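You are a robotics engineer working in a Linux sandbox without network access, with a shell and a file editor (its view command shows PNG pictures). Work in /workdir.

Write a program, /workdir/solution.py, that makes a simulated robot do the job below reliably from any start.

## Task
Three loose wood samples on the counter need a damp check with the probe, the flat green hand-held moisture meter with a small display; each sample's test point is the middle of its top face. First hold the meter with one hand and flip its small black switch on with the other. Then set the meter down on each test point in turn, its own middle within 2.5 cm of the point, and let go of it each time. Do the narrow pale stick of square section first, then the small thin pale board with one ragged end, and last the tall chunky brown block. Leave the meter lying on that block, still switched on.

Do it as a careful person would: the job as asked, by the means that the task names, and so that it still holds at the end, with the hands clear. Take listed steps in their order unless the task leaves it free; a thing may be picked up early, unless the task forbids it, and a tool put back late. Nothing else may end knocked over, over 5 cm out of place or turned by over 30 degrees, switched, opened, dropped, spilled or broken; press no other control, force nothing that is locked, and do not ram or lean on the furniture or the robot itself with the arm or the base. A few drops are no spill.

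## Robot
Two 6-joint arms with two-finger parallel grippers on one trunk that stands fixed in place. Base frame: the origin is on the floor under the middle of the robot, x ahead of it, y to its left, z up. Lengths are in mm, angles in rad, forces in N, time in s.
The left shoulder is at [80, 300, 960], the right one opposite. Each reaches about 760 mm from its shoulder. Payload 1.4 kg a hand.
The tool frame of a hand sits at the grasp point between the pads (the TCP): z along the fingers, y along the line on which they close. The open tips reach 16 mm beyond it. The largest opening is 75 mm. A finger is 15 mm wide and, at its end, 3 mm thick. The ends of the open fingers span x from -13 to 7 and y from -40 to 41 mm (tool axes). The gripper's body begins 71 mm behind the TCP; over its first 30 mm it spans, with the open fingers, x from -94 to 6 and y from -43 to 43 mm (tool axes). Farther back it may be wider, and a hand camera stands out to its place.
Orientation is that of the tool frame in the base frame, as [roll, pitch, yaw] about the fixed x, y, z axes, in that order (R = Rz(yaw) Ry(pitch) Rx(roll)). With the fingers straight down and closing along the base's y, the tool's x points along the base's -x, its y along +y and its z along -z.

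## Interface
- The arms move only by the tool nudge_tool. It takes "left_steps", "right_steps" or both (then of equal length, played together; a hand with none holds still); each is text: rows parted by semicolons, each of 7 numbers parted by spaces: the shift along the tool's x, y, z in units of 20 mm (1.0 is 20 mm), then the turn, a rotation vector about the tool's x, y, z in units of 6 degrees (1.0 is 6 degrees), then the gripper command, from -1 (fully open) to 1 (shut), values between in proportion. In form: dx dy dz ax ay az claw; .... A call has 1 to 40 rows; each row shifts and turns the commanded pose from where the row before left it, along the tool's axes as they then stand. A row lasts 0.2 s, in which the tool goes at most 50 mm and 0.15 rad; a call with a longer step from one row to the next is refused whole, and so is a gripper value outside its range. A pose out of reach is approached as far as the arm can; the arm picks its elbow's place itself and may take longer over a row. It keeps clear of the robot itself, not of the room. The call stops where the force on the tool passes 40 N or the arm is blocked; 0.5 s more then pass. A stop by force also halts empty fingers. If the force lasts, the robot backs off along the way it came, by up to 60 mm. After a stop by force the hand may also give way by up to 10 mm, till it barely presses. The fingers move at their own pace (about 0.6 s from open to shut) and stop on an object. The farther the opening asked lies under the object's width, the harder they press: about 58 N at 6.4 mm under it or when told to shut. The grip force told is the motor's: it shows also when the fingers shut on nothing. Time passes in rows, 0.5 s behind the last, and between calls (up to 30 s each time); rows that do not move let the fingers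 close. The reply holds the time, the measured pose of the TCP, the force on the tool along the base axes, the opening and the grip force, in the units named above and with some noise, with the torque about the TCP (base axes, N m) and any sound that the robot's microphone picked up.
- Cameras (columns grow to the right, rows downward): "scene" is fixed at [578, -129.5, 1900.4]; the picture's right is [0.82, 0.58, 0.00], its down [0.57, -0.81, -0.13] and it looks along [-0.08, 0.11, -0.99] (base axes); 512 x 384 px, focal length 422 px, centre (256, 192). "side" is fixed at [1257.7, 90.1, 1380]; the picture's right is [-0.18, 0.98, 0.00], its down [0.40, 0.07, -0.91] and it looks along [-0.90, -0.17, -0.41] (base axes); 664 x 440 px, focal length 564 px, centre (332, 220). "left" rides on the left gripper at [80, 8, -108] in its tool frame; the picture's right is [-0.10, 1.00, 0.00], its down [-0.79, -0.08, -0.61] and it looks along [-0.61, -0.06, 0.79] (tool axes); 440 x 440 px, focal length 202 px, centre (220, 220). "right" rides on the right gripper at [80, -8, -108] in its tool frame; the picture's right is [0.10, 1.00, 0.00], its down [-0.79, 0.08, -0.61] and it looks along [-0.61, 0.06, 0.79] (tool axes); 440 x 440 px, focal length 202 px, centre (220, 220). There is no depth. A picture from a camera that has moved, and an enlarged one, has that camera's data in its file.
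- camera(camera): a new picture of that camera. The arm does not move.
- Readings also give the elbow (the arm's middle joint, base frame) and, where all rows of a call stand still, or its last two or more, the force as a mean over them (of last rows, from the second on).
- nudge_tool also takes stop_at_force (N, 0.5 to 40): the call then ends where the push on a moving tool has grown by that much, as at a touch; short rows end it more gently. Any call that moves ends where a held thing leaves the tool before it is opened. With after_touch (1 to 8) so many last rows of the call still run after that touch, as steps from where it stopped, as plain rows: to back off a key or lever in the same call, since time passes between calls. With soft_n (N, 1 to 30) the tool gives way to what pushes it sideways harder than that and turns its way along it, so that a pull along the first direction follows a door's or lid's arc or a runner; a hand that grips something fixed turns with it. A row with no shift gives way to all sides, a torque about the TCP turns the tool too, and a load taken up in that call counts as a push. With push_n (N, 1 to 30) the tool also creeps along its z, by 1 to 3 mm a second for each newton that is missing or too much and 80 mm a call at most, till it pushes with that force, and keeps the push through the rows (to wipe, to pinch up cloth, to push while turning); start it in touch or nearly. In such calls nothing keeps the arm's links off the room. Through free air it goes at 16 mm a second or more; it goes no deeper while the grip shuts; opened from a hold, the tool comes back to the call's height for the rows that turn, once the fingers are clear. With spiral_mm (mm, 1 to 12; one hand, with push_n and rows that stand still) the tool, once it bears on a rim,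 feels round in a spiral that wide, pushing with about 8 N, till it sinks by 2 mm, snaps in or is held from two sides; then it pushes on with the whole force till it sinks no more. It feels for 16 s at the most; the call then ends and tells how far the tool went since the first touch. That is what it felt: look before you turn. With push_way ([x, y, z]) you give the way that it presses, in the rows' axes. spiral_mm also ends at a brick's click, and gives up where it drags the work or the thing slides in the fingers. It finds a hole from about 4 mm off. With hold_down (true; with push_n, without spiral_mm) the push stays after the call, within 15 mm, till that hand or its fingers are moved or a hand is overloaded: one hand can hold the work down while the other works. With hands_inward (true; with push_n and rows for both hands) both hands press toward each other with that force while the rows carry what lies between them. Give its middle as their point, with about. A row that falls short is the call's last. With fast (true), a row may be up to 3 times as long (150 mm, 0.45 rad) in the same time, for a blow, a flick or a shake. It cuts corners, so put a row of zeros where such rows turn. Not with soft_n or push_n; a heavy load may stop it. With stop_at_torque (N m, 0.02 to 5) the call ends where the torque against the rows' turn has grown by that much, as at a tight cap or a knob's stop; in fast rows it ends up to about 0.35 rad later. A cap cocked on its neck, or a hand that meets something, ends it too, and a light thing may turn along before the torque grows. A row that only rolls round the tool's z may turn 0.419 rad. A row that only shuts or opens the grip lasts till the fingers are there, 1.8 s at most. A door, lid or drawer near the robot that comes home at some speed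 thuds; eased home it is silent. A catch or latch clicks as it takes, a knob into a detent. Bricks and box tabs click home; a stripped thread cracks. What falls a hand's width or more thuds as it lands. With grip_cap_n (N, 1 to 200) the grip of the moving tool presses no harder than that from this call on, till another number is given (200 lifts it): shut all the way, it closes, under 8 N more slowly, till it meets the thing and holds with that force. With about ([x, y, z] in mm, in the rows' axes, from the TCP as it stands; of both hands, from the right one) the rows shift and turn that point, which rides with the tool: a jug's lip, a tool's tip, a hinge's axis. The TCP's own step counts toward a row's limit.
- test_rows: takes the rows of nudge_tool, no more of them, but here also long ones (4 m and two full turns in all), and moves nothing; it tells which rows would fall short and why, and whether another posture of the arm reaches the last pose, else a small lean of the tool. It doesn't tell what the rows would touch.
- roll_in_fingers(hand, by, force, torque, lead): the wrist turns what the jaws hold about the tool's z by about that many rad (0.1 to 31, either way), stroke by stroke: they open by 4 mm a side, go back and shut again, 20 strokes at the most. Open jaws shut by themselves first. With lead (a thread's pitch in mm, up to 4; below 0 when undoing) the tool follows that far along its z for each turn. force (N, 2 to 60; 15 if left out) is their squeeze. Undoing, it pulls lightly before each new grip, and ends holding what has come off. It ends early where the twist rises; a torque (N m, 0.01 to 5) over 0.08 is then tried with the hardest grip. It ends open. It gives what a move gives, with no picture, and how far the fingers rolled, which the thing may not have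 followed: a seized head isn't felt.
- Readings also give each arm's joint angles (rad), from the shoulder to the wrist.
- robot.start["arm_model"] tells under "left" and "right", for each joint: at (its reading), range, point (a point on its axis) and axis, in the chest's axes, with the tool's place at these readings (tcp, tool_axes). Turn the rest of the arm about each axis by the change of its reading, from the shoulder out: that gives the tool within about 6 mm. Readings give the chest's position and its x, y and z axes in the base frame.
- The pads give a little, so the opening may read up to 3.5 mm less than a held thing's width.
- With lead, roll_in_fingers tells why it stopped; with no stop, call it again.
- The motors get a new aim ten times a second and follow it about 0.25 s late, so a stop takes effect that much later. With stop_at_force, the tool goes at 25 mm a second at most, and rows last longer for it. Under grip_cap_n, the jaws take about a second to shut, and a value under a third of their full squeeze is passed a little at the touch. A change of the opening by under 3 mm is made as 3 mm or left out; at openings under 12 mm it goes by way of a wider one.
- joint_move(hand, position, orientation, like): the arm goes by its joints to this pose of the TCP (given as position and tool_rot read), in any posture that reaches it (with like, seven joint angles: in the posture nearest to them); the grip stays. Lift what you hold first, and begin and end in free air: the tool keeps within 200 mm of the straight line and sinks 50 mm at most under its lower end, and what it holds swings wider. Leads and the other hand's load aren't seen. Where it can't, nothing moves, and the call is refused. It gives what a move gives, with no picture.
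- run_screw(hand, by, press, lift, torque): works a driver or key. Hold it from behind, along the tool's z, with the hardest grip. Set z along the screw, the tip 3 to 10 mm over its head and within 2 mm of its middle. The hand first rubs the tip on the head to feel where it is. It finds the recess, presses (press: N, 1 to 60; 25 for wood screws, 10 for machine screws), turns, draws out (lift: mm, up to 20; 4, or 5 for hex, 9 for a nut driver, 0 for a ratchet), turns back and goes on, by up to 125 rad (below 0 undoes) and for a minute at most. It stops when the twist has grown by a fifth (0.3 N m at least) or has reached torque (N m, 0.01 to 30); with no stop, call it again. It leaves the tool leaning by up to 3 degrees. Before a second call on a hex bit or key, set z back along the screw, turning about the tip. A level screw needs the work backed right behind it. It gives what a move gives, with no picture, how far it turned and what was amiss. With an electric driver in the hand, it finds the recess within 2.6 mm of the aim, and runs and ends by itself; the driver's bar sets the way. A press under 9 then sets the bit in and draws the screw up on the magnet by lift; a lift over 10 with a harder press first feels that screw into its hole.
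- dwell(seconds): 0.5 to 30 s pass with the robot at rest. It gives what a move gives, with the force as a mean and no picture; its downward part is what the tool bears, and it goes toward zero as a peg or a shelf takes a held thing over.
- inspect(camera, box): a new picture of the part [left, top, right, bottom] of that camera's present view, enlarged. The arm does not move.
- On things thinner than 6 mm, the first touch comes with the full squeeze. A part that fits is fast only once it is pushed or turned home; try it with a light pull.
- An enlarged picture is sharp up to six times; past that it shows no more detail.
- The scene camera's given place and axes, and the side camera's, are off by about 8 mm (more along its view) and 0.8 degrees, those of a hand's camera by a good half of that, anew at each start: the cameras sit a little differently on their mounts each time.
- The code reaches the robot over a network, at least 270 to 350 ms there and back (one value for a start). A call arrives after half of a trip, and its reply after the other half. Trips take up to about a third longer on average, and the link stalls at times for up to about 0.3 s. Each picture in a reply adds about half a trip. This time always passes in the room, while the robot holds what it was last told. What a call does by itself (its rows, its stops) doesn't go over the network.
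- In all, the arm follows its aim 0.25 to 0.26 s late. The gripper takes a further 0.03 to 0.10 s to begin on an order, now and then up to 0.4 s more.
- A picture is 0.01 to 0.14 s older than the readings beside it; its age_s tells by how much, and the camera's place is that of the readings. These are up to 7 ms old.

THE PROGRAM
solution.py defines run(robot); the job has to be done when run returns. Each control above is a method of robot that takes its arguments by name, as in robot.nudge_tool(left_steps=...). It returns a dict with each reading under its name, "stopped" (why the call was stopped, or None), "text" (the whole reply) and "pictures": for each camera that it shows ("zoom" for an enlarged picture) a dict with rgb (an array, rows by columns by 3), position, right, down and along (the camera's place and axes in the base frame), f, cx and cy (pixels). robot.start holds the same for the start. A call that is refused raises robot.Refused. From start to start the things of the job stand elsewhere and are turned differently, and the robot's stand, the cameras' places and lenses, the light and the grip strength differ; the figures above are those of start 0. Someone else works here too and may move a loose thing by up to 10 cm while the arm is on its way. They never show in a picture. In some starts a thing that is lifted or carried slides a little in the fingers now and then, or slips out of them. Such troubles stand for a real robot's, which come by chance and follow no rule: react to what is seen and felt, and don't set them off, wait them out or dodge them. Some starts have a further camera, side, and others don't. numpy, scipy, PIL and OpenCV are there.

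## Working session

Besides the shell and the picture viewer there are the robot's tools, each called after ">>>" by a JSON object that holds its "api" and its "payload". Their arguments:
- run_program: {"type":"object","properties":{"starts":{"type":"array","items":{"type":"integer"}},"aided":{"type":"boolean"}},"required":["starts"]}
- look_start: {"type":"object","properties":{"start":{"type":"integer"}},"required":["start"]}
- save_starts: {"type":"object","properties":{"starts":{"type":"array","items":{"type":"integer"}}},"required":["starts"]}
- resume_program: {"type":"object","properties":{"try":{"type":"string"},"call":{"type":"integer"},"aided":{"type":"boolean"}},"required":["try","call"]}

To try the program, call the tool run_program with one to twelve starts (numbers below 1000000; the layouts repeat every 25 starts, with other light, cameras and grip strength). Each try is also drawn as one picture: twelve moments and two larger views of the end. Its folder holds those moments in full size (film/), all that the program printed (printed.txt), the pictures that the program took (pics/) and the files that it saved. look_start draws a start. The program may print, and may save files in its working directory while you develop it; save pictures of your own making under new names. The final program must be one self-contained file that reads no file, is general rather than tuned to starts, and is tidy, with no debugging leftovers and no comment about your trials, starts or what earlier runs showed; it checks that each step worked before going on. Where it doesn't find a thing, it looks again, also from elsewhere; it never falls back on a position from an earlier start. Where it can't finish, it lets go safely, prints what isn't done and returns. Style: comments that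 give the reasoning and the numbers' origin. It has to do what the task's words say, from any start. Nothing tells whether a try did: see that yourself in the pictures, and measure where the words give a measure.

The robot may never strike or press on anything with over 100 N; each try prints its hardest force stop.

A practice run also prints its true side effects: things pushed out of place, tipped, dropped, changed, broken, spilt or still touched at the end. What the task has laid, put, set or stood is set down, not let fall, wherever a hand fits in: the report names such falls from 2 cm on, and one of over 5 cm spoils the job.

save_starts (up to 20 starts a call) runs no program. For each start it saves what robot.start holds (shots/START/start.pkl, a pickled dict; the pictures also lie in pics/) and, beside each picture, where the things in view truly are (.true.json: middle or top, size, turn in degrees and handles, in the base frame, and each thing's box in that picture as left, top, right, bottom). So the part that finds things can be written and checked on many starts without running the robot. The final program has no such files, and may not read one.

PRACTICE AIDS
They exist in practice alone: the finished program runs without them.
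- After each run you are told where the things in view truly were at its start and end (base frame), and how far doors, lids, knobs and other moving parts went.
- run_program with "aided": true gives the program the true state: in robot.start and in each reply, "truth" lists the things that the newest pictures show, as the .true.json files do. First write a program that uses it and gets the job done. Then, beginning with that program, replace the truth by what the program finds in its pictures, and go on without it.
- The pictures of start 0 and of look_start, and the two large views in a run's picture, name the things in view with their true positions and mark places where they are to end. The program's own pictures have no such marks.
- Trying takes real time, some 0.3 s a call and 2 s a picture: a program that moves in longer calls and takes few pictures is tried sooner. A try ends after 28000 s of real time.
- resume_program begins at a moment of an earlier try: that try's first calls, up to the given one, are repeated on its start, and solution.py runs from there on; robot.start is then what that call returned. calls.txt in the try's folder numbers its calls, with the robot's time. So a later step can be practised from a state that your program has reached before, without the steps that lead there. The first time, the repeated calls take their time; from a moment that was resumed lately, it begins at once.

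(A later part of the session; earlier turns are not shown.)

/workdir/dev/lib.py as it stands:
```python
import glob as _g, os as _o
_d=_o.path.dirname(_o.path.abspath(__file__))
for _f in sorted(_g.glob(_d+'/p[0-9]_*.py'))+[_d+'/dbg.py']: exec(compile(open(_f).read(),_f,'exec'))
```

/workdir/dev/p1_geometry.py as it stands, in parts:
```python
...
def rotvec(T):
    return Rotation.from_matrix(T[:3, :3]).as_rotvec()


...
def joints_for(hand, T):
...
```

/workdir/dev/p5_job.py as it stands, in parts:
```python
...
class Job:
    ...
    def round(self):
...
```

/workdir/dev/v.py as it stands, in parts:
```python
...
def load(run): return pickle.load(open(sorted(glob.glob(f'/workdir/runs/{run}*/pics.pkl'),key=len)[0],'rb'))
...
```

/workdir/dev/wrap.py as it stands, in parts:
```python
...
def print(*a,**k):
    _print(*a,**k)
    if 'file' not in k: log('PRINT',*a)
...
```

```bash
cd /workdir/dev; cat p5_job.py; cat wrap.py; cat v.py; cat mv.py; cat rep.sh
```

```text
# ---------------------------------------------------------------- the job
STEPS = ("switch", "stick", "board", "block")
LOOSE = (12, 12, 12, 0.06, 0.06, 0.06)
SLOPING = (12, 12, 12, 0.2, 0.2, 0.08)
ROUNDS = 30


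class Job:
    def __init__(self, robot):
        self.link = Link(robot)
        self.hands = [Hand(self.link, name) for name in HANDS]
        self.counter = Counter()
        self.steps = list(STEPS)
        self.doubted = set()
        self.laid_on, self.setbacks, self.failed_grips = None, 0, []

    @property
    def holder(self):
        return next((hand for hand in self.hands if hand.held is not None), None)

    def other(self, hand):
        return self.hands[hand is self.hands[0]]

    # ------------------------------------------------------------ moving about
    def room(self, hand, path):
        points = hand.points()
        if hand.held is not None:
            points = np.vstack([points, apply(hand.held, METER_POINTS)])
        points = apply(np.array(path), points)
        room = self.counter.room(points)
        if self.counter.meter is not None:
            room = np.minimum(room, box_gap(points, self.counter.meter @ pose((0, 0, 34)), (146, 54, 34)).min(-1))
        return room

    def raised(self, hand, T, level):
        T = shifted(T, (0, 0, max(level - T[2, 3], 0)))
        inward = (BASE[hand.name] - T[:3, 3]) * (1, 1, 0)
        options = [shifted(T, inward * share) for share in np.arange(0, 0.3, 0.005)]
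        return next((T for T in options if hand.slack(T) > 8), T)

    def rise(self, hand, by):
        hand.move(self.raised(hand, hand.tool, hand.tool[2, 3] + by), 6)

    def travel(self, hand, goal):
        start, best = hand.tool, (np.inf, None)
        for level in (0, 980, 1005, 1030, 1055, 1080, 1110):
            stops = [start] + [self.raised(hand, T, level) for T in (start, goal) if T[2, 3] < level] + [goal]
            path = [T for a, b in zip(stops, stops[1:]) for T in hand.arc(a, b, 16)]
            room = self.room(hand, [start] + path)
            places = np.array([start] + path)[:, :3, 3]
            from_ends = [room[k] + 0.2 * np.linalg.norm(places - places[k], axis=1) - 3 for k in (0, -1)]
            lack = (np.minimum(28, np.minimum(*from_ends)) - room).max()
            if lack < best[0] - 1:
                best = lack, path
            if lack <= 0:
                break
        hand.follow(hand.joints(best[1]))

    def park(self, hand):
        goal = pose((290, hand.side * 360, 1100), (0, 0, hand.side * 0.2)) @ tilted(55 * DEG)
        if np.linalg.norm((hand.tool - goal)[:3, 3]) > 60:
            if np.linalg.norm((hand.tool - self.other(hand).tool)[:3, 3]) < 170 and hand.tool[2, 2] > -0.4:
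                hand.move(shifted(hand.tool @ pose((-15, 0, -70)), (0, 0, 25)), 8)
            if hand.tool[2, 3] < 1030:
                self.rise(hand, 1040 - hand.tool[2, 3])
            self.travel(hand, goal)
        if hand.claw > -1:
            hand.jaws(75)

    def wake(self, hand):
        hand.move(shifted(hand.tool, (0, 0, 100)), 20)
        x = hand.tool[0, 3] + 10
        for y, tilt in ((310, 20), (250, 10), (340, 30)):
            hand.follow(hand.joints(hand.arc(hand.tool, pose((x, hand.side * y, 1040)) @ tilted(tilt * DEG), 20)))
            if hand.calibrate():
                break

    # ------------------------------------------------------------ looking from above
    def scene(self, points=None, margin=0):
        view = self.link.look("scene", None, points, margin)
        for hand in self.hands:
            hand.cover_from_afar(view, 12)
        if self.holder:
            view.hide(apply(self.holder.tool @ self.holder.held, METER_HULL), 12)
        return view

    def survey(self):
        self.counter.meter = self.counter.under = None
        missing = self.counter.search(self.scene, ["meter", *SIZE])
        for hand in self.hands:
            for y in (250, 60):
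                if missing:
                    hand.follow(hand.joints(hand.arc(hand.tool, pose((480, hand.side * y, 1130)) @ tilted(50 * DEG), 20)))
                    missing = self.counter.search(hand.look, missing)
            self.park(hand)
        if missing:
            raise Trouble("not in sight: the " + ", the ".join(missing))
        self.counter.map_free_room(self.scene())

    def look_out(self, hand):
        missing = self.counter.search(self.scene, [name for name in SIZE if name in self.doubted])
        been = [self.counter.samples[name] for name in missing]
        for _ in range(3):
            if missing:
                spots = [shifted(T, (0, 0, 105)) @ inv(hand.held) for T in free_spots(self.counter)[0]]
                spots = [T for T in spots if hand.slack(T) > 10] or [hand.tool]
                self.rise(hand, max(spots[0][2, 3] - hand.tool[2, 3], 0))
                been.append(max(spots, key=lambda T: min(from_arm(hand, T, B) for B in been)))
                self.travel(hand, been[-1])
                missing = self.counter.search(self.scene, missing)
        if missing:
            raise Trouble("not in sight: the " + ", the ".join(missing))

    def watch(self):
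        for name in SIZE:
            if name not in self.doubted and name != self.counter.under and self.counter.has_left(self.scene, name):
                self.doubted.add(name)
                raise Trouble("the %s is not where it was" % name)

    # ------------------------------------------------------------ looking with the hands
    def sight_meter(self, hand, meter, span):
        view = hand.look(apply(meter, SHELL), 12 + span)
        if self.holder:
            self.holder.cover(view)
        seen, agree = locate(view, meter, meter_edges, span if span > 10 else 0, LOOSE)
        if span <= 10 and agree < 0.55:
            seen, agree = locate(view, meter, meter_edges, span, LOOSE)
        if span > 40 and (agree < 0.62 or meter[2, 2] < 0.99):
            level = flat(*meter[:3, 3], yaw_of(meter))
            for roll, pitch in [(0, 0), (0, 15), (0, -15), (0, 30), (0, -30), (22, 0), (-22, 0), (45, 0), (-45, 0)]:
                guess = level @ pose(turn=(roll * DEG, pitch * DEG, 0))
                seen, agree = max((seen, agree), locate(view, guess, meter_edges, span, SLOPING), key=lambda found: found[1])
        limit = (25 if hand.placed else 35) + 12 * self.setbacks
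        if agree < (0.5 if span > 10 else 0.4) or np.linalg.norm((seen - meter)[:2, 3]) > limit:
            raise Trouble("the meter is not where it was")
        meter = hand.take_bearing(meter, seen)
        if not self.other(hand).placed:
            self.other(hand).shift = hand.shift.copy()
        return meter

    def check_hold(self, hand):
        meter = hand.tool @ hand.held
        view = hand.look(apply(meter, SHELL), 15)
        seen, agree = locate(view, meter, meter_edges, 0, LOOSE)
        if agree < 0.55:
            self.link.call("dwell", seconds=0.7)
        if not 38 < hand.width < 58:
            raise Trouble("the meter is not in the hand")
        if agree < 0.55:
            swings = [hand.tool @ pose(turn=(0, a * DEG, 0)) @ hand.held for a in (0, -12, 12, -25, 25)]
            slid = max((locate(view, T, meter_edges, 15, LOOSE) for T in swings), key=lambda found: found[1])
            if slid[1] > agree + 0.08:
                seen, agree = slid
        if agree < 0.36:
            raise Trouble("the meter has turned in the hand")
        hand.held = inv(hand.tool) @ seen
        return shows_digits(view, seen)

    def sight_from_above(self, hand):
        meter = hand.tool @ hand.held
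        view = self.link.look("scene", None, apply(meter, SHELL), 35)
        for each in self.hands:
            each.cover_from_afar(view, 5)
        seen, agree = locate(view, meter, meter_edges, 16, (10, 10, 10, 0.03, 0.03, 0.03), all_round=0.6)
        if agree > 0.35:
            believed, seen = (apply(T, [(0, 0, 22)])[0] for T in (meter, seen))
            hand.shift = hand.shift + view.on_plane(view.project(seen), believed[2]) - believed

    def sample_view(self, hand, tool, view):
        view.T, view.hidden[:] = tool @ hand.mount, 0
        for part in (finger_points(hand.width, 1), finger_points(hand.width, -1), apply(hand.held, METER_HULL)):
            view.hide(apply(tool, part), 1.5)
        return view

    def sight_sample(self, hand, name, rest):
        top, edges = self.counter.samples[name], box_edges(SIZE[name])
        view = View(self.link.lenses[hand.name])
        options = []
        for offset in block_points((-20, 20, 55), (-105, -70, 0, 70, 105), (45, 80)):
            tool = rest @ pose(offset) @ inv(hand.held)
            if hand.slack(tool) > 6 and self.room(hand, [tool])[0] > 24:
                merit = np.sqrt(shown(self.sample_view(hand, tool, view), top, edges)).sum()
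                edge = self.counter.lookup(self.counter.from_edge, (tool @ hand.held)[:3, 3])
                options.append((merit - np.linalg.norm(offset) / 70 - np.linalg.norm((tool - hand.tool)[:3, 3]) / 200 - pinch(edge, 70, 25), tool))
        for _ in range(2):
            if options:
                tool = max(options, key=lambda option: option[0])[1]
                options = [option for option in options if np.linalg.norm((option[1] - tool)[:3, 3]) > 60]
                self.travel(hand, tool)
                self.check_hold(hand)
                self.watch()
                view = self.sample_view(hand, hand.tool, hand.look(apply(top, box_corners(SIZE[name])), 25))
                seen, agree = locate_sample(view, top, name, 30, (8, 8, 10, 0.03, 0.03, 0.03))
                if agree > 0.5:
                    hand.take_bearing(top, seen)
                    return
        if name not in self.doubted:
            self.doubted.add(name)
            raise Trouble("the hand's camera does not find the " + name)

    # ------------------------------------------------------------ the steps
    def fetch(self):
        route = Route(self.counter, self.hands, self.steps)
        hand = min(self.hands, key=lambda h: route.pick(h, self.failed_grips)[0])
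        meter, (cost, grip) = self.counter.meter, route.pick(hand, self.failed_grips)
        if cost == np.inf:
            raise Trouble("the meter is out of reach")
        above = [self.raised(hand, meter @ pose((-20, 0, 0)) @ GRIPS[grip], meter[2, 3] + z) for z in (95, 115, 135, 155)]
        self.travel(hand, next((T for T in above if self.room(hand, [T])[0] > 35), above[-1]))
        meter = self.sight_meter(hand, meter, 45)
        self.watch()
        cost, grip = Route(self.counter, self.hands, self.steps).pick(hand, self.failed_grips)
        if cost == np.inf:
            raise Trouble("the meter is out of the %s hand's reach" % hand.name)
        self.travel(hand, meter @ pose((0, 0, HOVER)) @ GRIPS[grip])
        meter = self.sight_meter(hand, meter, 15)
        self.failed_grips.append((hand, grip))
        for height in (HOVER, 14, 0):
            hand.settle(meter @ pose((0, 0, height)) @ GRIPS[grip], 2.5 if height else 1.5, 6, 3)
            meter = self.sight_meter(hand, meter, 8)
        hand.settle(meter @ GRIPS[grip], 1.5, 6, 2)
        miss = np.abs((inv(meter) @ hand.tool - GRIPS[grip])[:3, 3])
        if np.any(miss > (10, 7, 6)):
            raise Trouble("the fingers did not get down beside the meter")
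        hand.held, self.counter.meter, self.counter.under = inv(hand.tool) @ meter, None, None
        hand.jaws(0)
        self.check_hold(hand)
        self.rise(hand, HOVER + 5)
        self.check_hold(hand)
        self.failed_grips.pop()

    def press(self, holder, other):
        meter = holder.tool @ holder.held
        lever = apply(meter, [LEVER])[0]
        way = meter[:3, :3] @ (1, 0, -0.2)
        per_newton = {holder: holder.wound(-way, lever), other: other.wound(way, lever)}
        base = {hand: joints_for(hand.name, hand.aim)[0] for hand in per_newton}
        clicks, force = self.link.clicks, 0

        def ramp(to):
            forces = np.linspace(force, to, 2 + int(abs(to - force) / 0.7))[1:]
            drive({hand: [tool_at(hand.name, base[hand] + f * per_newton[hand]) for f in forces] for hand in base})
            return to

        while force < 30 and self.link.clicks == clicks and holder.width > 38 and max(hand.lead for hand in base) < 130:
            force = ramp(force + 2)
            meter = holder.tool @ holder.held
            view = other.look(apply(meter, SHELL), 15)
            holder.cover(view)
            seen, agree = locate(view, meter, meter_edges, 8, LOOSE)
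            x, y, z = apply(inv(seen) @ other.tool, [PUSH_POINT])[0]
            if agree < 0.4 or x > LEVER[0] + 12 or holder.side * y < -4 or z > 36:
                break
        ramp(0)
        return self.link.clicks > clicks

    def flip(self, holder, other):
        self.travel(holder, flip_station(self.counter, holder, other) @ inv(holder.held))
        self.check_hold(holder)
        meter = holder.tool @ holder.held
        other.jaws(0)
        self.travel(other, self.raised(other, meter @ poke(holder, *STAND_OFF) @ pose((0, 0, -40)), 1040))
        self.watch()
        other.move(meter @ poke(holder, *STAND_OFF), 10)
        for _ in range(3):
            self.check_hold(holder)
            meter = self.sight_meter(other, holder.tool @ holder.held, 35)
            for place in ((-66, -38, 42), (-61, 5, 36), (-56, 5, 31.5)):
                other.settle(meter @ poke(holder, *place), 1.5, 6)
                meter = self.sight_meter(other, meter, 6)
            other.move(meter @ poke(holder, *LEVER), 3)
            clicked = self.press(holder, other)
            meter = holder.tool @ holder.held
            other.move(other.tool @ pose((-6, 0, -40)), 6)
            other.move(meter @ poke(holder, *STAND_OFF), 10)
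            if self.check_hold(holder) or clicked:
                return self.park(other)
        raise Trouble("the switch did not go over")

    def lower(self, hand, place, floor):
        start, asked, sank = hand.tool[2, 3], 0.0, 4.0
        while hand.tool[2, 3] > floor:
            before = hand.tool[:3, 3]
            step = np.r_[np.clip(place - before, -3, 3)[:2] * 0.6 * (sank > 2.5), -4]
            hand.command([shifted(hand.aim, step / 2), shifted(hand.aim, step)])
            asked, sank = asked + 4, before[2] - hand.tool[2, 3]
            if asked - (start - hand.tool[2, 3]) >= 9:
                hand.command([shifted(hand.aim, (0, 0, 8))])
                return True
        return False

    def touch_down(self, hand, place, floor):
        if not self.lower(hand, place, floor):
            raise Trouble("there is nothing under the meter")

    def release(self, hand):
        self.counter.meter, hand.held = hand.tool @ hand.held, None
        hand.jaws(75)
        self.rise(hand, HOVER + 10)

    def deliver(self, hand):
        rest, support = Route(self.counter, self.hands, self.steps).destination(hand, True)
        self.watch()
        if support:
            self.sight_sample(hand, support, rest)
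        self.travel(hand, rest @ pose((0, 0, HOVER)) @ inv(hand.held))
        self.watch()
        self.check_hold(hand)
        self.sight_from_above(hand)
        hand.settle(rest @ pose((0, 0, 14)) @ inv(hand.held), 1.5, 6)
        self.check_hold(hand)
        self.sight_from_above(hand)
        goal = rest @ inv(hand.held)
        hand.move(shifted(goal, (0, 0, 7)), 4)
        self.touch_down(hand, goal[:3, 3], goal[2, 3] - (13 if support else 30))
        if support and np.linalg.norm((hand.tool - goal)[:2, 3]) > 4.5:
            goal[2, 3] = hand.tool[2, 3]
            self.rise(hand, 16)
            hand.settle(shifted(goal, (0, 0, 16)), 1.5, 6, 3)
            hand.move(shifted(goal, (0, 0, 8)), 4)
            self.lower(hand, goal[:3, 3], goal[2, 3] + 1.5)
        self.release(hand)
        self.laid_on = support

    def put_aside(self, hand):
        rest, _ = Route(self.counter, self.hands, self.steps).destination(hand, False)
        self.travel(hand, rest @ pose((0, 0, HOVER + 20)) @ inv(hand.held))
        self.touch_down(hand, hand.tool[:3, 3], COUNTER_Z - 15)
        self.release(hand)

    def take_stock(self):
        counter, laid_on, self.laid_on = self.counter, self.laid_on, None
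        if counter.lit is False:
            self.steps = list(STEPS)
        elif counter.lit and self.steps[0] == "switch":
            self.steps.pop(0)
        elif laid_on and laid_on == counter.under:
            if np.linalg.norm((counter.meter @ pose((MIDDLE_X, 0, 0)) - counter.samples[laid_on])[:2, 3]) < 14:
                self.steps.pop(0)

    def clear_hands(self):
        for hand in self.hands:
            if hand.width < 4:
                hand.held = None
            if hand.held is None:
                self.park(hand)

    def round(self):
        self.clear_hands()
        if self.holder and self.setbacks >= 3:
            return self.put_aside(self.holder)
        if self.holder:
            self.look_out(self.holder)
            self.check_hold(self.holder)
        else:
            self.survey()
            self.take_stock()
            if not self.steps:
                return
            self.fetch()
        hand = self.holder
        if self.steps[0] == "switch" and fit_to_flip(hand):
            self.flip(hand, self.other(hand))
            self.steps.pop(0)
        self.deliver(hand)
        self.doubted.clear()

    def let_go(self):
        self.clear_hands()
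        if self.holder:
            try:
                self.put_aside(self.holder)
            except Trouble:
                self.touch_down(self.holder, self.holder.tool[:3, 3], COUNTER_Z - 15)
                self.release(self.holder)
            self.clear_hands()

    def attempt(self, step, *arguments):
        try:
            step(*arguments)
            return True
        except (Trouble, self.link.robot.Refused) as trouble:
            print("Setback:", trouble)
            return False

    def work(self):
        for hand in self.hands:
            self.attempt(self.wake, hand)
        for _ in range(ROUNDS):
            self.setbacks = 0 if self.attempt(self.round) else self.setbacks + 1
            if not self.steps:
                return print("Done: the meter is on, has lain on the stick and the board, and lies on the block.")
            if self.setbacks > 5:
                break
        self.attempt(self.let_go)
        print("Not done:", ", ".join("switching the meter on" if step == "switch" else "testing the " + step for step in self.steps))


def run(robot):
    Job(robot).work()


# ================================================================ development wrapper (not in the final file)
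import traceback, os
LOG=open('log.txt','w'); PICS=[]; TR={}; NOW=[0]
def log(*a): print(f'{NOW[0]:6.1f}',*a,file=LOG,flush=True)
_print=print
_call=Link.call
def call(self,control,**k):
    r=_call(self,control,**k); NOW[0]=r.get('time_s',NOW[0])
    for t in r.get('truth') or []: TR[t['name']]=t
    snd={a:b for a,b in r.items() if 'sound' in a or 'heard' in a or 'reach' in a}
    if snd or r.get('stopped'): log('   !!',snd,r.get('stopped'))
    return r
Link.call=call
_drive=drive
MOVES=[]
def drive(aims):
    try: return _drive(aims)
    finally:
        for h in aims:
            r=h.link.reading; MOVES.append(dict(t=NOW[0],hand=h.name,aim=h.aim,read=h.read(),F=r[h.name+'_ft_force'],M=r[h.name+'_moment'],n=len(aims[h]),went=h.went))
            if VERBOSE: log('     ',h.name[0],len(aims[h]),'at',h.tool[:3,3].round(1),'lag',(h.aim-h.read())[:3,3].round(1),'F',r[h.name+'_ft_force'],'w',h.width)
_look=Link.look
def look(self,camera,T=None,points=None,margin=0):
    v=_look(self,camera,T,points,margin); v.n=len(PICS); v.cam=camera
    PICS.append(dict(cam=camera,jpg=cv2.imencode('.png',v.rgb)[1],f=v.f,centre=v.centre,T=v.T.copy(),truth=dict(TR),t=NOW[0],fits=[]))
    if 'meter switch' in TR and VERBOSE: log('      pic',v.n,camera,'switch',TR['meter switch'].get('now'))
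    return v
Link.look=look
_locate=locate
def locate(view,guess,edges,span,doubt,**k):
    T,a=_locate(view,guess,edges,span,doubt,**k); kind={meter_edges:'meter',finger_edges:'tips'}.get(edges,'box')
    if kind=='box': kind=[n for n in SIZE for c in edges.__closure__ if np.shape(c.cell_contents)==(3,) and np.allclose(c.cell_contents+1,SIZE[n])][0]
    PICS[view.n]['fits'].append(dict(kind=kind,guess=guess,T=T,agree=a,span=span,doubt=doubt,viewT=view.T.copy(),hidden=cv2.imencode('.png',view.hidden)[1]))
    import sys
    f=sys._getframe(1); extra=''
    if f.f_code.co_name=='press': extra=f"FORCE {f.f_locals['force']} pt {apply(inv(T)@f.f_locals['other'].tool,[PUSH_POINT])[0].round(1)} sw {TR.get('meter switch',{}).get('now')}"
    log(f'   fit {view.n} {view.cam} {kind} {a:.2f}',six(inv(guess)@T),extra)
    return T,a
def traced(cls,name,after=None):
    f=getattr(cls,name)
    def g(self,*a,**k):
        log(name,*[x.name if isinstance(x,Hand) else (six(x) if np.ndim(x)==2 else x) for x in a])
        r=f(self,*a,**k)
        if after: after(self,*a)
        return r
    setattr(cls,name,g)
def rel():
    tr=list(TR.values()); M=true_pose(tr,'meter')
    if M is None: return ''
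    n=min((n for n in SIZE if true_pose(tr,n) is not None),key=lambda n:np.linalg.norm((true_pose(tr,n)-M)[:2,3])); d=(inv(M)@true_pose(tr,n))[:3,3]
    return f"{n} at {d.round(0)} tilt {TR['moisture meter']['tilt']} sw {TR.get('meter switch',{}).get('now')}"
def surveyed(j):
    tr=list(TR.values()); c=j.counter
    if tr: log('  err',*[f'{n} {(T-true_pose(tr,n))[:3,3].round(0)}' for n,T in {**c.samples,'meter':c.meter}.items() if true_pose(tr,n) is not None])
    log('  under',c.under,'slope',six(c.meter)[3:5],'lit',c.lit,'|',rel())
    if c.under: SUM.append(c.under+' '+(rel() or str((inv(c.meter)@c.samples[c.under])[:2,3].round(0))))
SUM=[]
traced(Job,'survey',surveyed)
traced(Job,'fetch',lambda j: log('  held',j.holder.name,six(inv(j.holder.held)),'skew',six(j.holder.skew)[3:],'shift',j.holder.shift.round(1),'w',j.holder.width))
for n in ('flip','deliver','sight_sample','look_out','press','put_aside'): traced(Job,n)
traced(Job,'touch_down',lambda j,h,pl,low: log('  down',(h.tool[2,3]-low-13).round(1),six(h.tool@h.held)))
_sd=shows_digits
def shows_digits(view,T):
    v=_sd(view,T); log('   ink',view.n,view.cam,v,round(float(lever_lean(view,T)),2),TR.get('meter switch',{}).get('now')); return v
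traced(Job,'release',None)
_rel=Job.release
def release(self,hand): log('  letgo',six(hand.tool@hand.held),rel()); _rel(self,hand)
Job.release=release
_fs=Counter.fit_sample
def fs(self,eye,name,guess):
    r=_fs(self,eye,name,guess); tr=list(TR.values()); P=true_pose(tr,name) if tr else None
    log('     sample',name,'agree %.2f shown %.2f'%r[1:],'' if P is None else 'off %.0f'%np.linalg.norm((P-guess)[:2,3])); return r
Counter.fit_sample=fs
_pick=Route.pick
def rp(self,hand,failed):
    c,g=_pick(self,hand,failed); log('   route',hand.name,round(c,1),GRIP_X[g],round(GRIP_TILT[g]/DEG)); return c,g
Route.pick=rp
_wound=Hand.wound
def print(*a,**k):
    _print(*a,**k)
    if 'file' not in k: log('PRINT',*a)
_run=run
def run(robot):
    try: _run(robot)
    except Exception: log(traceback.format_exc()); _print(traceback.format_exc()[-400:])
    finally: pickle.dump(PICS,open('pics.pkl','wb')); pickle.dump(MOVES,open('moves.pkl','wb')); _print('; '.join(SUM))
import sys
from lib import *
def load(run): return pickle.load(open(sorted(glob.glob(f'/workdir/runs/{run}*/pics.pkl'),key=len)[0],'rb'))
def view_of(p,fit=None):
    rgb=cv2.imdecode(p['jpg'],1)
    v=View(dict(rgb=rgb,f=p['f'],cx=p['centre'][0]+.5,cy=p['centre'][1]+.5),p['T'] if fit is None else fit['viewT'])
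    if fit is not None: v.hidden=cv2.imdecode(fit['hidden'],0)
    return v
def edges_of(kind): return {'meter':meter_edges,'tips':finger_edges}.get(kind) or box_edges(SIZE[kind])
def show(run,ids,cols=4,w=400,fits=True,name='t.png'):
    P=load(run); ims=[]
    for i in ids:
        p=P[i]; sw=p['truth'].get('meter switch',{}).get('now','')
        if p['fits'] and fits:
            f=max(p['fits'],key=lambda f:f['agree']); ims.append(draw(view_of(p,f),f['T'],edges_of(f['kind']),1,f"{i} {p['cam']} {f['kind']} {f['agree']:.2f} {sw}"))
        else: ims.append(draw(view_of(p),np.eye(4),lambda v,T:[],1,f"{i} {p['cam']} {sw}"))
    tile(ims,cols,w,name,w)
if __name__=='__main__':
    ids=[]
    for a in sys.argv[2].split(','):
        if '-' in a: ids+=list(range(int(a.split('-')[0]),int(a.split('-')[1])+1))
        else: ids.append(int(a))
    show(sys.argv[1],ids,int(sys.argv[3]) if len(sys.argv)>3 else 4,int(sys.argv[4]) if len(sys.argv)>4 else 400,len(sys.argv)<=5)
import sys
from lib import *
M=pickle.load(open(f'/workdir/runs/{sys.argv[1]}/moves.pkl','rb'))
for m in M:
    if float(sys.argv[2])<=m['t']<=float(sys.argv[3]): print(m['t'],m['hand'][0],m['n'],'read',m['read'][:3,3].round(1),'lag',(m['aim']-m['read'])[:3,3].round(1),'F',m['F'],'slack',slack(m['hand'],m['read']).round(0),'q',joints_for(m['hand'],m['read'])[0].round(2) if len(sys.argv)>4 else '')
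#!/bin/bash
# brief report of a batch: rep.sh 013
for d in /workdir/runs/$1_start*; do L=$d/log.txt
echo "== $(basename $d) fetches $(grep -c ' fetch' $L) press $(grep -c ' press' $L) F $(grep FORCE $L | tail -1 | sed 's/.*FORCE//; s/  */ /g') minfit $(grep -E 'fit [0-9]+ (left|right) (stick|board|block)' $L | awk '{printf "%s ",$6}' | cut -c1-40)"
grep -E "slope \[.*[1-9].*\] lit|Error|lit None" $L | cut -c1-130 | head -3
done
```

```bash
cd /workdir/dev; python3 mv.py 015_start10 830 854 q | cut -c1-200; grep -n -B3 -A3 "blocked" ../runs/015_start10/log.txt | cut -c1-220 | head -70
```

```text
831.1 r 8 read [429.8 193.4 971.9] lag [-3.6  5.   0.2] F [-4.5, -8.2, 1.8] slack 59.0 q [ 1.02  0.65  1.8  -0.7  -0.07 -1.47]
832.2 r 1 read [429.5 192.7 969.1] lag [-3.8  5.1 -1.2] F [-2.0, -4.0, 3.0] slack 60.0 q [ 1.02  0.65  1.8  -0.68 -0.08 -1.46]
834.0 r 2 read [431.8 192.  960.9] lag [0.4 3.5 1.1] F [-3.1, -2.2, 1.2] slack 60.0 q [ 1.01  0.66  1.79 -0.67 -0.07 -1.46]
835.1 r 1 read [436.  189.7 962.7] lag [-1.3  4.8 14.2] F [0.3, 3.0, -2.2] slack 59.0 q [ 1.    0.66  1.79 -0.67 -0.07 -1.47]
836.3 r 1 read [433.9 191.3 964.5] lag [-3.1  5.5 15.4] F [-0.3, -1.8, -0.8] slack 60.0 q [ 1.01  0.66  1.79 -0.67 -0.08 -1.46]
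838.6 r 3 read [438.3 190.7 964.1] lag [ 0.7  3.2 10. ] F [-1.9, -1.4, 0.0] slack 59.0 q [ 0.99  0.66  1.79 -0.67 -0.03 -1.47]
840.1 l 3 read [487.4 170.8 957. ] lag [ 1.7 -0.6 -0. ] F [-4.2, 1.2, -2.8] slack 53.0 q [-0.29  0.52  1.26  1.   -0.05  0.18]
840.1 r 3 read [439.4 190.2 963.6] lag [10.  -6.7  6. ] F [-4.7, -1.9, 0.4] slack 59.0 q [ 0.99  0.66  1.79 -0.67 -0.03 -1.47]
842.2 l 3 read [486.5 171.6 957. ] lag [-8.5  3.4 -2. ] F [3.0, -0.9, -0.8] slack 52.0 q [-0.29  0.52  1.26  1.01 -0.05  0.18]
842.2 r 3 read [440.4 189.6 963.4] lag [ 19.  -16.8   1.8] F [-3.0, 2.3, 1.0] slack 59.0 q [ 0.99  0.66  1.78 -0.67 -0.03 -1.47]
844.4 l 3 read [485.6 172.2 956.7] lag [-18.9   7.6  -3.2] F [2.1, -2.5, -1.6] slack 52.0 q [-0.29  0.52  1.26  1.01 -0.04  0.18]
844.4 r 3 read [441.3 189.1 963. ] lag [ 27.8 -27.4  -2.1] F [-6.2, 1.0, 1.5] slack 59.0 q [ 0.99  0.67  1.78 -0.67 -0.04 -1.47]
846.5 l 3 read [485.2 172.4 956.7] lag [-29.7  12.2  -4.1] F [5.3, -2.1, -3.0] slack 52.0 q [-0.29  0.52  1.26  1.02 -0.05  0.18]
846.5 r 3 read [442.2 188.5 963. ] lag [ 36.1 -38.1  -6.3] F [-7.1, 1.2, 0.2] slack 59.0 q [ 0.99  0.67  1.78 -0.66 -0.04 -1.47]
848.6 l 3 read [483.6 172.6 956.8] lag [-39.4  16.7  -4.6] F [9.5, -4.4, -3.1] slack 51.0 q [-0.29  0.52  1.26  1.03 -0.05  0.17]
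848.6 r 3 read [442.9 187.2 960.6] lag [ 44.3 -48.4  -8.1] F [-7.5, 5.8, 1.0] slack 59.0 q [ 0.99  0.67  1.78 -0.66 -0.04 -1.47]
850.8 l 3 read [483.2 172.8 956.7] lag [-50.3  21.2  -4.3] F [7.8, -4.2, -3.8] slack 51.0 q [-0.29  0.52  1.26  1.03 -0.05  0.17]
850.8 r 3 read [443.5 186.4 960.4] lag [ 52.1 -59.5 -11.9] F [-8.4, 7.1, 1.7] slack 59.0 q [ 0.98  0.67  1.78 -0.66 -0.04 -1.47]
853.4 l 3 read [488.8 168.9 957.1] lag [0. 0. 0.] F [-0.8, 0.1, -0.7] slack 53.0 q [-0.29  0.52  1.26  1.   -0.05  0.17]
853.4 r 3 read [443.  188.2 966.7] lag [0. 0. 0.] F [-0.8, -2.0, 0.7] slack 59.0 q [ 0.98  0.66  1.79 -0.69 -0.02 -1.47]
399- 659.0    fit 183 right meter 0.77 [ 5.6 -1.1 -2.   0.5 -1.1 -1.6] FORCE 8 pt [-52.4   2.4  29.8] sw 1.4
400- 661.1    fit 184 right meter 0.71 [ 7.4 -0.  -2.9  0.9 -1.1 -1.3] FORCE 10 pt [-52.7   1.9  30.1] sw 1.8
401- 663.2    fit 185 right meter 0.69 [ 8.6 -1.6 -2.9  0.5 -1.  -1.4] FORCE 12 pt [-52.2   2.8  29.6] sw 2.5
402: 665.9    !! {} stopped in row 3 (right hand): the arm was blocked; the commanded pose is now the measured one
403: 665.9 PRINT Setback: the arm was stopped: stopped in row 3 (right hand): the arm was blocked; the commanded pose is now the measured one
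404- 680.6 put_aside left
405- 682.5 touch_down left [502.34 173.67 973.22] 885.0
406- 704.2   down 22.5 [501.1 175.2 898.9   0.4   0.3 -20. ]
--
464- 783.5    fit 214 right meter 0.76 [ 6.3 -0.1 -2.3  0.4 -1.1 -1.2] FORCE 8 pt [-54.9   3.1  28. ] sw 1.1
465- 785.6    fit 215 right meter 0.74 [ 4.5 -1.4 -2.1  0.2 -1.6 -2.6] FORCE 10 pt [-51.1   2.6  28.1] sw 1.2
466- 787.7    fit 216 right meter 0.72 [ 9.3 -0.9 -2.8  0.5 -1.2 -1.7] FORCE 12 pt [-54.9   3.2  27.8] sw 1.6
467: 790.4    !! {} stopped in row 3 (right hand): the arm was blocked; the commanded pose is now the measured one
468: 790.4 PRINT Setback: the arm was stopped: stopped in row 3 (right hand): the arm was blocked; the commanded pose is now the measured one
469- 805.0 look_out left
470- 805.0    fit 218 left meter 0.73 [ 0.   0.1 -0.1  0.2 -0.1  0. ] 
471- 805.0    ink 218 left False -0.62 0.6
--
491- 846.5    fit 231 right meter 0.74 [ 8.7 -0.2 -0.8  0.9 -1.7 -2.1] FORCE 8 pt [-53.6   3.   32.8] sw 2.0
492- 848.6    fit 232 right meter 0.70 [ 9.2 -3.3 -0.1  0.1 -1.8 -2.5] FORCE 10 pt [-51.5   5.1  29.4] sw 2.8
493- 850.8    fit 233 right meter 0.66 [10.9 -2.8 -0.4  0.4 -1.8 -2. ] FORCE 12 pt [-51.8   4.7  29.7] sw 3.0
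494: 853.4    !! {'heard': 'click'} stopped in row 3 (right hand): the arm was blocked; the commanded pose is now the measured one
495: 853.4 PRINT Setback: the arm was stopped: stopped in row 3 (right hand): the arm was blocked; the commanded pose is now the measured one
496- 868.7 look_out left
497- 868.7    fit 235 left meter 0.80 [ 0.  -0.2 -0.  -0.1  0.2 -0.2] 
498- 868.7    ink 235 left False 0.64 50.0
--
518- 909.8    fit 248 right meter 0.78 [ 5.4 -6.7  0.4 -1.4 -1.4 -2.6] FORCE 8 pt [-45.7   7.1  29.3] sw 50.0
519- 912.1    fit 249 right meter 0.71 [ 9.7 -3.7 -0.8  0.  -0.7 -1.1] FORCE 10 pt [-48.7   5.3  29.8] sw 50.0
520- 914.2    fit 250 right meter 0.66 [10.8 -5.1 -0.4 -0.5 -1.1 -1.2] FORCE 12 pt [-47.9   6.2  29.5] sw 50.0
521: 916.9    !! {} stopped in row 3 (right hand): the arm was blocked; the commanded pose is now the measured one
522: 916.9 PRINT Setback: the arm was stopped: stopped in row 3 (right hand): the arm was blocked; the commanded pose is now the measured one
523- 931.4 put_aside left
524- 933.3 touch_down left [481.27 175.78 971.49] 885.0
525- 953.7   down 24.8 [475.1 178.7 902.9   0.6   0.7 -19.8]
```

```bash
cd /workdir/dev; grep -l blocked ../runs/*/log.txt; cat > t_blk.py <<'E'
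import sys,re
from lib import *
for L in sorted(glob.glob('/workdir/runs/*/log.txt')):
    for line in open(L):
        if '!!' in line and 'blocked' in line:
            t=float(line.split()[0]); d=L[:-8]
            try: M=pickle.load(open(d+'/moves.pkl','rb'))
            except Exception: continue
            print(d[-12:],line.strip()[:80])
            if not isinstance(M[0],dict) or 'aim' not in M[0]: continue
            for m in [m for m in M if m['t']<t-0.01][-2:]:
                h=m['hand']; dq=joints_for(h,m['aim'])[0]-joints_for(h,m['read'])[0]
                print('    ',h[0],'lead %.0f'%np.linalg.norm((m['aim']-m['read'])[:3,3]),'rot %.3f'%np.linalg.norm(rotvec(inv(m['aim'])@m['read'])),'dq',dq.round(3),'q',joints_for(h,m['read'])[0].round(2),'F',m['F'])
print('largest leads without a stop')
rows=[]
for d in sorted(glob.glob('/workdir/runs/01[2-5]*')):
    try: M=pickle.load(open(d+'/moves.pkl','rb'))
    except Exception: continue
    for h in HANDS:
        ms=[m for m in M if m['hand']==h]
        m=max(ms,key=lambda m:np.linalg.norm(rotvec(inv(m['aim'])@m['read'])))
        dq=joints_for(h,m['aim'])[0]-joints_for(h,m['read'])[0]
        print(d[-12:],h[0],'lead %.0f'%np.linalg.norm((m['aim']-m['read'])[:3,3]),'rot %.3f'%np.linalg.norm(rotvec(inv(m['aim'])@m['read'])),'dq',dq.round(2))
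E
python3 t_blk.py | cut -c1-200
```

```text
../runs/014_start5/log.txt
../runs/015_start10/log.txt
s/014_start5 487.1    !! {} stopped in row 3 (right hand): the arm was blocked; the commanded
     l lead 108 rot 0.414 dq [-0.   -0.04  0.04  0.41 -0.   -0.01] q [-0.42  0.48  1.35  0.7  -0.01 -0.07] F [17.1, -6.0, -6.9]
     r lead 140 rot 0.491 dq [-0.14  0.04 -0.01  0.09 -0.34  0.02] q [ 0.84  0.49  2.07 -0.84  0.17 -1.63] F [-21.6, 4.5, 3.3]
s/014_start5 553.9    !! {} stopped in row 3 (right hand): the arm was blocked; the commanded
     l lead 80 rot 0.308 dq [-0.   -0.02  0.03  0.3   0.   -0.01] q [-0.42  0.49  1.36  0.7  -0.   -0.08] F [8.6, -5.3, -7.8]
     r lead 123 rot 0.407 dq [-0.13  0.04 -0.    0.06 -0.27  0.01] q [ 0.84  0.49  2.08 -0.86  0.18 -1.63] F [-16.7, 7.7, 5.0]
s/014_start5 622.9    !! {} stopped in row 3 (right hand): the arm was blocked; the commanded
     l lead 81 rot 0.307 dq [ 0.   -0.03  0.03  0.3  -0.01 -0.01] q [-0.42  0.49  1.34  0.72 -0.01 -0.07] F [15.1, -8.0, -7.4]
     r lead 123 rot 0.404 dq [-0.13  0.04 -0.01  0.07 -0.26  0.01] q [ 0.85  0.49  2.07 -0.85  0.17 -1.62] F [-15.2, 9.2, 4.8]
s/014_start5 749.9    !! {} stopped in row 3 (right hand): the arm was blocked; the commanded
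     l lead 72 rot 0.279 dq [-0.   -0.02  0.02  0.28  0.   -0.01] q [-0.41  0.5   1.33  0.71 -0.03 -0.08] F [16.5, -7.2, -3.9]
     r lead 111 rot 0.363 dq [-0.12  0.04 -0.01  0.04 -0.24  0.01] q [ 0.84  0.48  2.07 -0.82  0.18 -1.64] F [-16.1, 6.4, 4.5]
s/014_start5 816.7    !! {} stopped in row 3 (right hand): the arm was blocked; the commanded
     l lead 82 rot 0.306 dq [-0.01 -0.04  0.04  0.31 -0.01 -0.01] q [-0.42  0.48  1.35  0.71 -0.01 -0.09] F [23.3, -8.9, -4.7]
     r lead 121 rot 0.401 dq [-0.13  0.04 -0.01  0.08 -0.26  0.01] q [ 0.85  0.5   2.08 -0.88  0.17 -1.63] F [-17.8, 6.4, 4.9]
s/014_start5 885.6    !! {} stopped in row 3 (right hand): the arm was blocked; the commanded
     l lead 67 rot 0.258 dq [-0.   -0.02  0.02  0.25  0.   -0.01] q [-0.4   0.52  1.32  0.73 -0.04 -0.08] F [7.2, -4.1, -7.7]
     r lead 111 rot 0.359 dq [-0.12  0.04 -0.01  0.07 -0.23  0.01] q [ 0.84  0.52  2.08 -0.89  0.17 -1.61] F [-13.8, 7.3, 4.7]
s/014_start5 1011.9    !! {} stopped in row 3 (right hand): the arm was blocked; the commande
     l lead 81 rot 0.313 dq [ 0.   -0.02  0.03  0.31 -0.01 -0.01] q [-0.42  0.5   1.33  0.73 -0.03 -0.07] F [13.0, -6.6, -6.8]
     r lead 120 rot 0.401 dq [-0.13  0.04 -0.01  0.05 -0.27  0.01] q [ 0.84  0.48  2.09 -0.86  0.17 -1.64] F [-16.0, 7.1, 5.3]
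s/014_start5 1079.7    !! {} stopped in row 3 (right hand): the arm was blocked; the commande
     l lead 84 rot 0.313 dq [-0.   -0.04  0.04  0.31 -0.01 -0.01] q [-0.42  0.48  1.34  0.73 -0.01 -0.08] F [20.6, -7.1, -4.8]
     r lead 122 rot 0.410 dq [-0.12  0.04 -0.01  0.07 -0.27  0.01] q [ 0.85  0.49  2.08 -0.87  0.17 -1.62] F [-16.0, 6.0, 5.8]
s/014_start5 1145.0    !! {} stopped in row 3 (right hand): the arm was blocked; the commande
     l lead 85 rot 0.324 dq [-0.   -0.03  0.04  0.32 -0.   -0.01] q [-0.42  0.52  1.32  0.74 -0.02 -0.07] F [11.8, -4.9, -7.3]
     r lead 122 rot 0.409 dq [-0.12  0.04 -0.    0.07 -0.27  0.01] q [ 0.84  0.49  2.09 -0.86  0.17 -1.61] F [-16.7, 6.8, 4.4]
s/014_start5 1267.1    !! {} stopped in row 3 (right hand): the arm was blocked; the commande
     l lead 87 rot 0.327 dq [-0.   -0.03  0.05  0.31  0.01 -0.01] q [-0.42  0.49  1.34  0.71 -0.01 -0.07] F [14.5, -6.8, -6.0]
     r lead 122 rot 0.409 dq [-0.13  0.03 -0.01  0.05 -0.27  0.01] q [ 0.84  0.49  2.07 -0.85  0.17 -1.64] F [-16.9, 4.9, 4.4]
s/014_start5 1337.1    !! {} stopped in row 3 (right hand): the arm was blocked; the commande
     l lead 80 rot 0.295 dq [-0.   -0.04  0.04  0.3  -0.   -0.01] q [-0.43  0.47  1.37  0.7   0.01 -0.07] F [10.9, -3.7, -8.9]
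     r lead 123 rot 0.408 dq [-0.13  0.04 -0.01  0.08 -0.27  0.02] q [ 0.85  0.49  2.09 -0.87  0.18 -1.62] F [-15.7, 8.0, 4.9]
s/014_start5 1408.0    !! {} stopped in row 3 (right hand): the arm was blocked; the commande
     l lead 85 rot 0.324 dq [-0.   -0.03  0.04  0.32  0.   -0.01] q [-0.41  0.51  1.34  0.72 -0.01 -0.07] F [8.3, -3.3, -8.6]
     r lead 125 rot 0.416 dq [-0.13  0.04 -0.    0.06 -0.28  0.01] q [ 0.84  0.5   2.08 -0.85  0.17 -1.62] F [-15.2, 6.7, 4.3]
s/014_start5 1533.2    !! {} stopped in row 3 (right hand): the arm was blocked; the commande
     l lead 70 rot 0.264 dq [-0.   -0.03  0.04  0.25 -0.01 -0.01] q [-0.39  0.48  1.36  0.69 -0.07 -0.08] F [11.3, -5.0, -6.8]
     r lead 110 rot 0.354 dq [-0.12  0.04 -0.01  0.04 -0.23  0.01] q [ 0.85  0.49  2.06 -0.83  0.15 -1.65] F [-14.0, 6.8, 4.3]
s/014_start5 1606.0    !! {} stopped in row 3 (right hand): the arm was blocked; the commande
     l lead 86 rot 0.320 dq [-0.   -0.04  0.03  0.33 -0.01 -0.01] q [-0.4   0.47  1.37  0.69 -0.05 -0.09] F [19.0, -7.6, -6.0]
     r lead 122 rot 0.407 dq [-0.13  0.04 -0.    0.06 -0.27  0.01] q [ 0.85  0.49  2.07 -0.84  0.15 -1.64] F [-17.1, 6.0, 4.6]
s/014_start5 1676.9    !! {} stopped in row 3 (right hand): the arm was blocked; the commande
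     l lead 78 rot 0.307 dq [ 0.   -0.02  0.02  0.3  -0.   -0.01] q [-0.39  0.49  1.37  0.7  -0.08 -0.09] F [15.6, -6.7, -6.2]
     r lead 121 rot 0.396 dq [-0.13  0.04 -0.    0.06 -0.26  0.01] q [ 0.86  0.5   2.07 -0.84  0.15 -1.61] F [-15.4, 8.8, 4.5]
s/014_start5 1797.1    !! {} stopped in row 3 (right hand): the arm was blocked; the commande
     l lead 81 rot 0.307 dq [-0.   -0.03  0.04  0.29  0.   -0.01] q [-0.41  0.48  1.35  0.69 -0.04 -0.07] F [15.8, -7.1, -5.0]
     r lead 121 rot 0.399 dq [-0.13  0.04 -0.01  0.04 -0.26  0.01] q [ 0.83  0.48  2.07 -0.82  0.19 -1.65] F [-15.1, 8.1, 4.3]
s/014_start5 1867.7    !! {} stopped in row 3 (right hand): the arm was blocked; the commande
     l lead 78 rot 0.287 dq [-0.01 -0.04  0.04  0.28 -0.   -0.01] q [-0.41  0.47  1.37  0.7  -0.01 -0.08] F [17.6, -7.1, -6.3]
     r lead 119 rot 0.395 dq [-0.12  0.04  0.    0.07 -0.26  0.01] q [ 0.85  0.49  2.08 -0.87  0.17 -1.62] F [-15.1, 7.4, 4.3]
s/014_start5 1943.7    !! {} stopped in row 3 (right hand): the arm was blocked; the commande
     l lead 85 rot 0.323 dq [ 0.   -0.03  0.03  0.32 -0.   -0.01] q [-0.41  0.51  1.35  0.71 -0.03 -0.07] F [13.1, -6.3, -8.1]
     r lead 123 rot 0.409 dq [-0.13  0.04 -0.01  0.07 -0.27  0.01] q [ 0.85  0.51  2.09 -0.87  0.17 -1.61] F [-15.8, 8.0, 4.3]
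s/014_start5 2072.6    !! {} stopped in row 3 (right hand): the arm was blocked; the commande
     l lead 70 rot 0.264 dq [ 0.   -0.03  0.04  0.25 -0.   -0.01] q [-0.4   0.47  1.37  0.68 -0.07 -0.06] F [9.2, -4.4, -6.7]
     r lead 109 rot 0.360 dq [-0.12  0.03 -0.    0.04 -0.24  0.01] q [ 0.85  0.48  2.07 -0.81  0.15 -1.64] F [-14.7, 7.4, 3.1]
s/014_start5 2185.2    !! {} stopped in row 3 (right hand): the arm was blocked; the commande
     l lead 75 rot 0.275 dq [-0.   -0.04  0.04  0.27 -0.   -0.01] q [-0.41  0.46  1.36  0.69 -0.03 -0.07] F [18.2, -6.4, -4.9]
     r lead 109 rot 0.359 dq [-0.12  0.03 -0.01  0.05 -0.23  0.01] q [ 0.84  0.48  2.07 -0.85  0.17 -1.64] F [-15.4, 6.0, 3.3]
/015_start10 665.9    !! {} stopped in row 3 (right hand): the arm was blocked; the commanded
     l lead 70 rot 0.270 dq [ 0.01 -0.02  0.02  0.27  0.01 -0.01] q [-0.3   0.51  1.25  1.02 -0.04  0.18] F [12.6, -5.0, -3.9]
     r lead 86 rot 0.276 dq [-0.09  0.01  0.    0.04 -0.19  0.01] q [ 0.99  0.67  1.77 -0.64 -0.07 -1.49] F [-11.1, 4.2, 1.3]
/015_start10 790.4    !! {} stopped in row 3 (right hand): the arm was blocked; the commanded
     l lead 59 rot 0.224 dq [ 0.01 -0.02  0.01  0.23  0.02 -0.  ] q [-0.29  0.51  1.23  1.02 -0.06  0.17] F [19.3, -9.5, -1.7]
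     r lead 86 rot 0.260 dq [-0.09  0.02  0.01  0.02 -0.17  0.01] q [ 0.97  0.63  1.79 -0.61 -0.03 -1.5 ] F [-10.1, 6.9, 2.6]
/015_start10 853.4    !! {'heard': 'click'} stopped in row 3 (right hand): the arm was blocke
     l lead 55 rot 0.218 dq [ 0.01 -0.01  0.02  0.21  0.02 -0.01] q [-0.29  0.52  1.26  1.03 -0.05  0.17] F [7.8, -4.2, -3.8]
     r lead 80 rot 0.241 dq [-0.09  0.01  0.01  0.01 -0.15  0.01] q [ 0.98  0.67  1.78 -0.66 -0.04 -1.47] F [-8.4, 7.1, 1.7]
/015_start10 916.9    !! {} stopped in row 3 (right hand): the arm was blocked; the commanded
     l lead 55 rot 0.199 dq [ 0.   -0.03  0.02  0.2   0.01 -0.01] q [-0.31  0.43  1.37  1.   -0.05  0.15] F [12.1, -5.0, -5.7]
     r lead 79 rot 0.236 dq [-0.09  0.02  0.01  0.05 -0.14  0.01] q [ 1.02  0.62  1.85 -0.69 -0.09 -1.46] F [-9.0, 8.3, 0.9]
largest leads without a stop
s/012_start0 l lead 44 rot 0.161 dq [-0.   -0.02 -0.    0.18  0.01 -0.01]
s/012_start0 r lead 73 rot 0.224 dq [-0.06  0.02  0.    0.03 -0.15  0.  ]
s/012_start2 l lead 27 rot 0.093 dq [-0.   -0.02  0.    0.11 -0.    0.  ]
s/012_start2 r lead 52 rot 0.162 dq [-0.05  0.02 -0.01  0.03 -0.11  0.01]
s/012_start6 l lead 52 rot 0.187 dq [ 0.   -0.03  0.02  0.19 -0.   -0.  ]
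s/012_start6 r lead 70 rot 0.230 dq [-0.07  0.02 -0.01  0.03 -0.16  0.01]
s/013_start1 l lead 3 rot 0.008 dq [ 0.01 -0.01  0.   -0.   -0.    0.01]
s/013_start1 r lead 2 rot 0.008 dq [-0.01 -0.01  0.01 -0.01  0.01 -0.  ]
/013_start13 l lead 15 rot 0.050 dq [-0.   -0.03  0.01 -0.03  0.01 -0.01]
/013_start13 r lead 4 rot 0.010 dq [-0.   -0.01 -0.01  0.    0.   -0.  ]
s/013_start3 l lead 13 rot 0.043 dq [-0.   -0.02  0.01 -0.02  0.01 -0.  ]
s/013_start3 r lead 4 rot 0.014 dq [ 0.   -0.01 -0.01  0.    0.    0.  ]
s/013_start4 l lead 15 rot 0.044 dq [ 0.   -0.03  0.   -0.02 -0.01  0.01]
s/013_start4 r lead 1 rot 0.014 dq [-0.   -0.01  0.01 -0.02  0.   -0.  ]
s/013_start5 l lead 39 rot 0.151 dq [ 0.   -0.02  0.01  0.16  0.   -0.  ]
s/013_start5 r lead 76 rot 0.220 dq [-0.07  0.03 -0.    0.03 -0.14  0.01]
s/013_start7 l lead 49 rot 0.187 dq [ 0.   -0.02  0.    0.2  -0.01 -0.  ]
s/013_start7 r lead 70 rot 0.224 dq [-0.07  0.02  0.    0.03 -0.15  0.01]
s/013_start8 l lead 22 rot 0.078 dq [ 0.   -0.01 -0.    0.09 -0.    0.  ]
s/013_start8 r lead 45 rot 0.138 dq [-0.04  0.03 -0.01  0.03 -0.09  0.01]
s/013_start9 l lead 42 rot 0.149 dq [-0.02 -0.03  0.02  0.15 -0.03 -0.  ]
s/013_start9 r lead 60 rot 0.211 dq [-0.05  0.02 -0.01  0.04 -0.15  0.02]
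s/014_start1 l lead 24 rot 0.087 dq [ 0.   -0.01  0.    0.1   0.    0.  ]
s/014_start1 r lead 47 rot 0.133 dq [-0.04  0.02  0.    0.01 -0.09  0.  ]
/014_start13 l lead 32 rot 0.080 dq [-0.   -0.03 -0.01 -0.04  0.01 -0.  ]
/014_start13 r lead 49 rot 0.133 dq [-0.04  0.02  0.    0.02 -0.08  0.  ]
s/014_start3 l lead 25 rot 0.084 dq [ 0.   -0.02  0.    0.1  -0.    0.  ]
s/014_start3 r lead 34 rot 0.119 dq [-0.03  0.01  0.    0.03 -0.08  0.  ]
s/014_start4 l lead 56 rot 0.213 dq [-0.   -0.02 -0.    0.24  0.   -0.01]
s/014_start4 r lead 89 rot 0.271 dq [-0.08  0.03 -0.    0.03 -0.18  0.01]
s/014_start5 l lead 108 rot 0.414 dq [-0.   -0.03  0.04  0.41 -0.   -0.01]
s/014_start5 r lead 140 rot 0.491 dq [-0.14  0.04 -0.01  0.09 -0.34  0.02]
s/014_start7 l lead 50 rot 0.187 dq [ 0.   -0.02  0.01  0.19 -0.01 -0.01]
s/014_start7 r lead 65 rot 0.207 dq [-0.06  0.02 -0.    0.02 -0.14  0.  ]
s/014_start8 l lead 23 rot 0.077 dq [ 0.   -0.02 -0.    0.1   0.    0.  ]
s/014_start8 r lead 44 rot 0.132 dq [-0.04  0.02 -0.    0.02 -0.08  0.01]
s/014_start9 l lead 45 rot 0.156 dq [-0.02 -0.03  0.02  0.17 -0.03 -0.01]
s/014_start9 r lead 58 rot 0.207 dq [-0.05  0.02 -0.01  0.02 -0.15  0.01]
s/015_start1 l lead 26 rot 0.091 dq [-0.01 -0.01 -0.    0.11 -0.   -0.01]
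s/015_start1 r lead 40 rot 0.122 dq [-0.04  0.02 -0.    0.01 -0.08  0.01]
/015_start10 l lead 70 rot 0.270 dq [ 0.01 -0.02  0.02  0.27  0.01 -0.01]
/015_start10 r lead 86 rot 0.276 dq [-0.09  0.01  0.    0.04 -0.19  0.01]
/015_start11 l lead 58 rot 0.212 dq [-0.   -0.02 -0.    0.24  0.   -0.01]
/015_start11 r lead 88 rot 0.266 dq [-0.08  0.03  0.    0.06 -0.17  0.01]
/015_start12 l lead 24 rot 0.077 dq [ 0.   -0.02 -0.    0.1  -0.01 -0.  ]
/015_start12 r lead 39 rot 0.127 dq [-0.04  0.02  0.    0.02 -0.08  0.01]
/015_start13 l lead 30 rot 0.071 dq [ 0.   -0.03 -0.02 -0.03  0.01 -0.  ]
/015_start13 r lead 42 rot 0.122 dq [-0.03  0.02 -0.01  0.02 -0.08  0.  ]
/015_start14 l lead 79 rot 0.220 dq [0.   0.07 0.04 0.11 0.01 0.01]
/015_start14 r lead 74 rot 0.260 dq [-0.07  0.02 -0.    0.03 -0.18  0.01]
/015_start15 l lead 40 rot 0.142 dq [-0.01 -0.03  0.01  0.15 -0.02 -0.  ]
/015_start15 r lead 53 rot 0.202 dq [-0.05  0.02 -0.01  0.02 -0.15  0.01]
/015_start16 l lead 37 rot 0.139 dq [-0.   -0.02  0.    0.15 -0.   -0.  ]
/015_start16 r lead 56 rot 0.182 dq [-0.05  0.02 -0.01  0.04 -0.12  0.01]
/015_start17 l lead 14 rot 0.044 dq [-0.   -0.02 -0.   -0.02 -0.01  0.01]
/015_start17 r lead 6 rot 0.020 dq [-0.02 -0.01 -0.01  0.01  0.    0.  ]
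s/015_start5 l lead 51 rot 0.193 dq [ 0.   -0.03  0.02  0.21 -0.   -0.  ]
s/015_start5 r lead 93 rot 0.278 dq [-0.08  0.03 -0.    0.04 -0.18  0.01]
```

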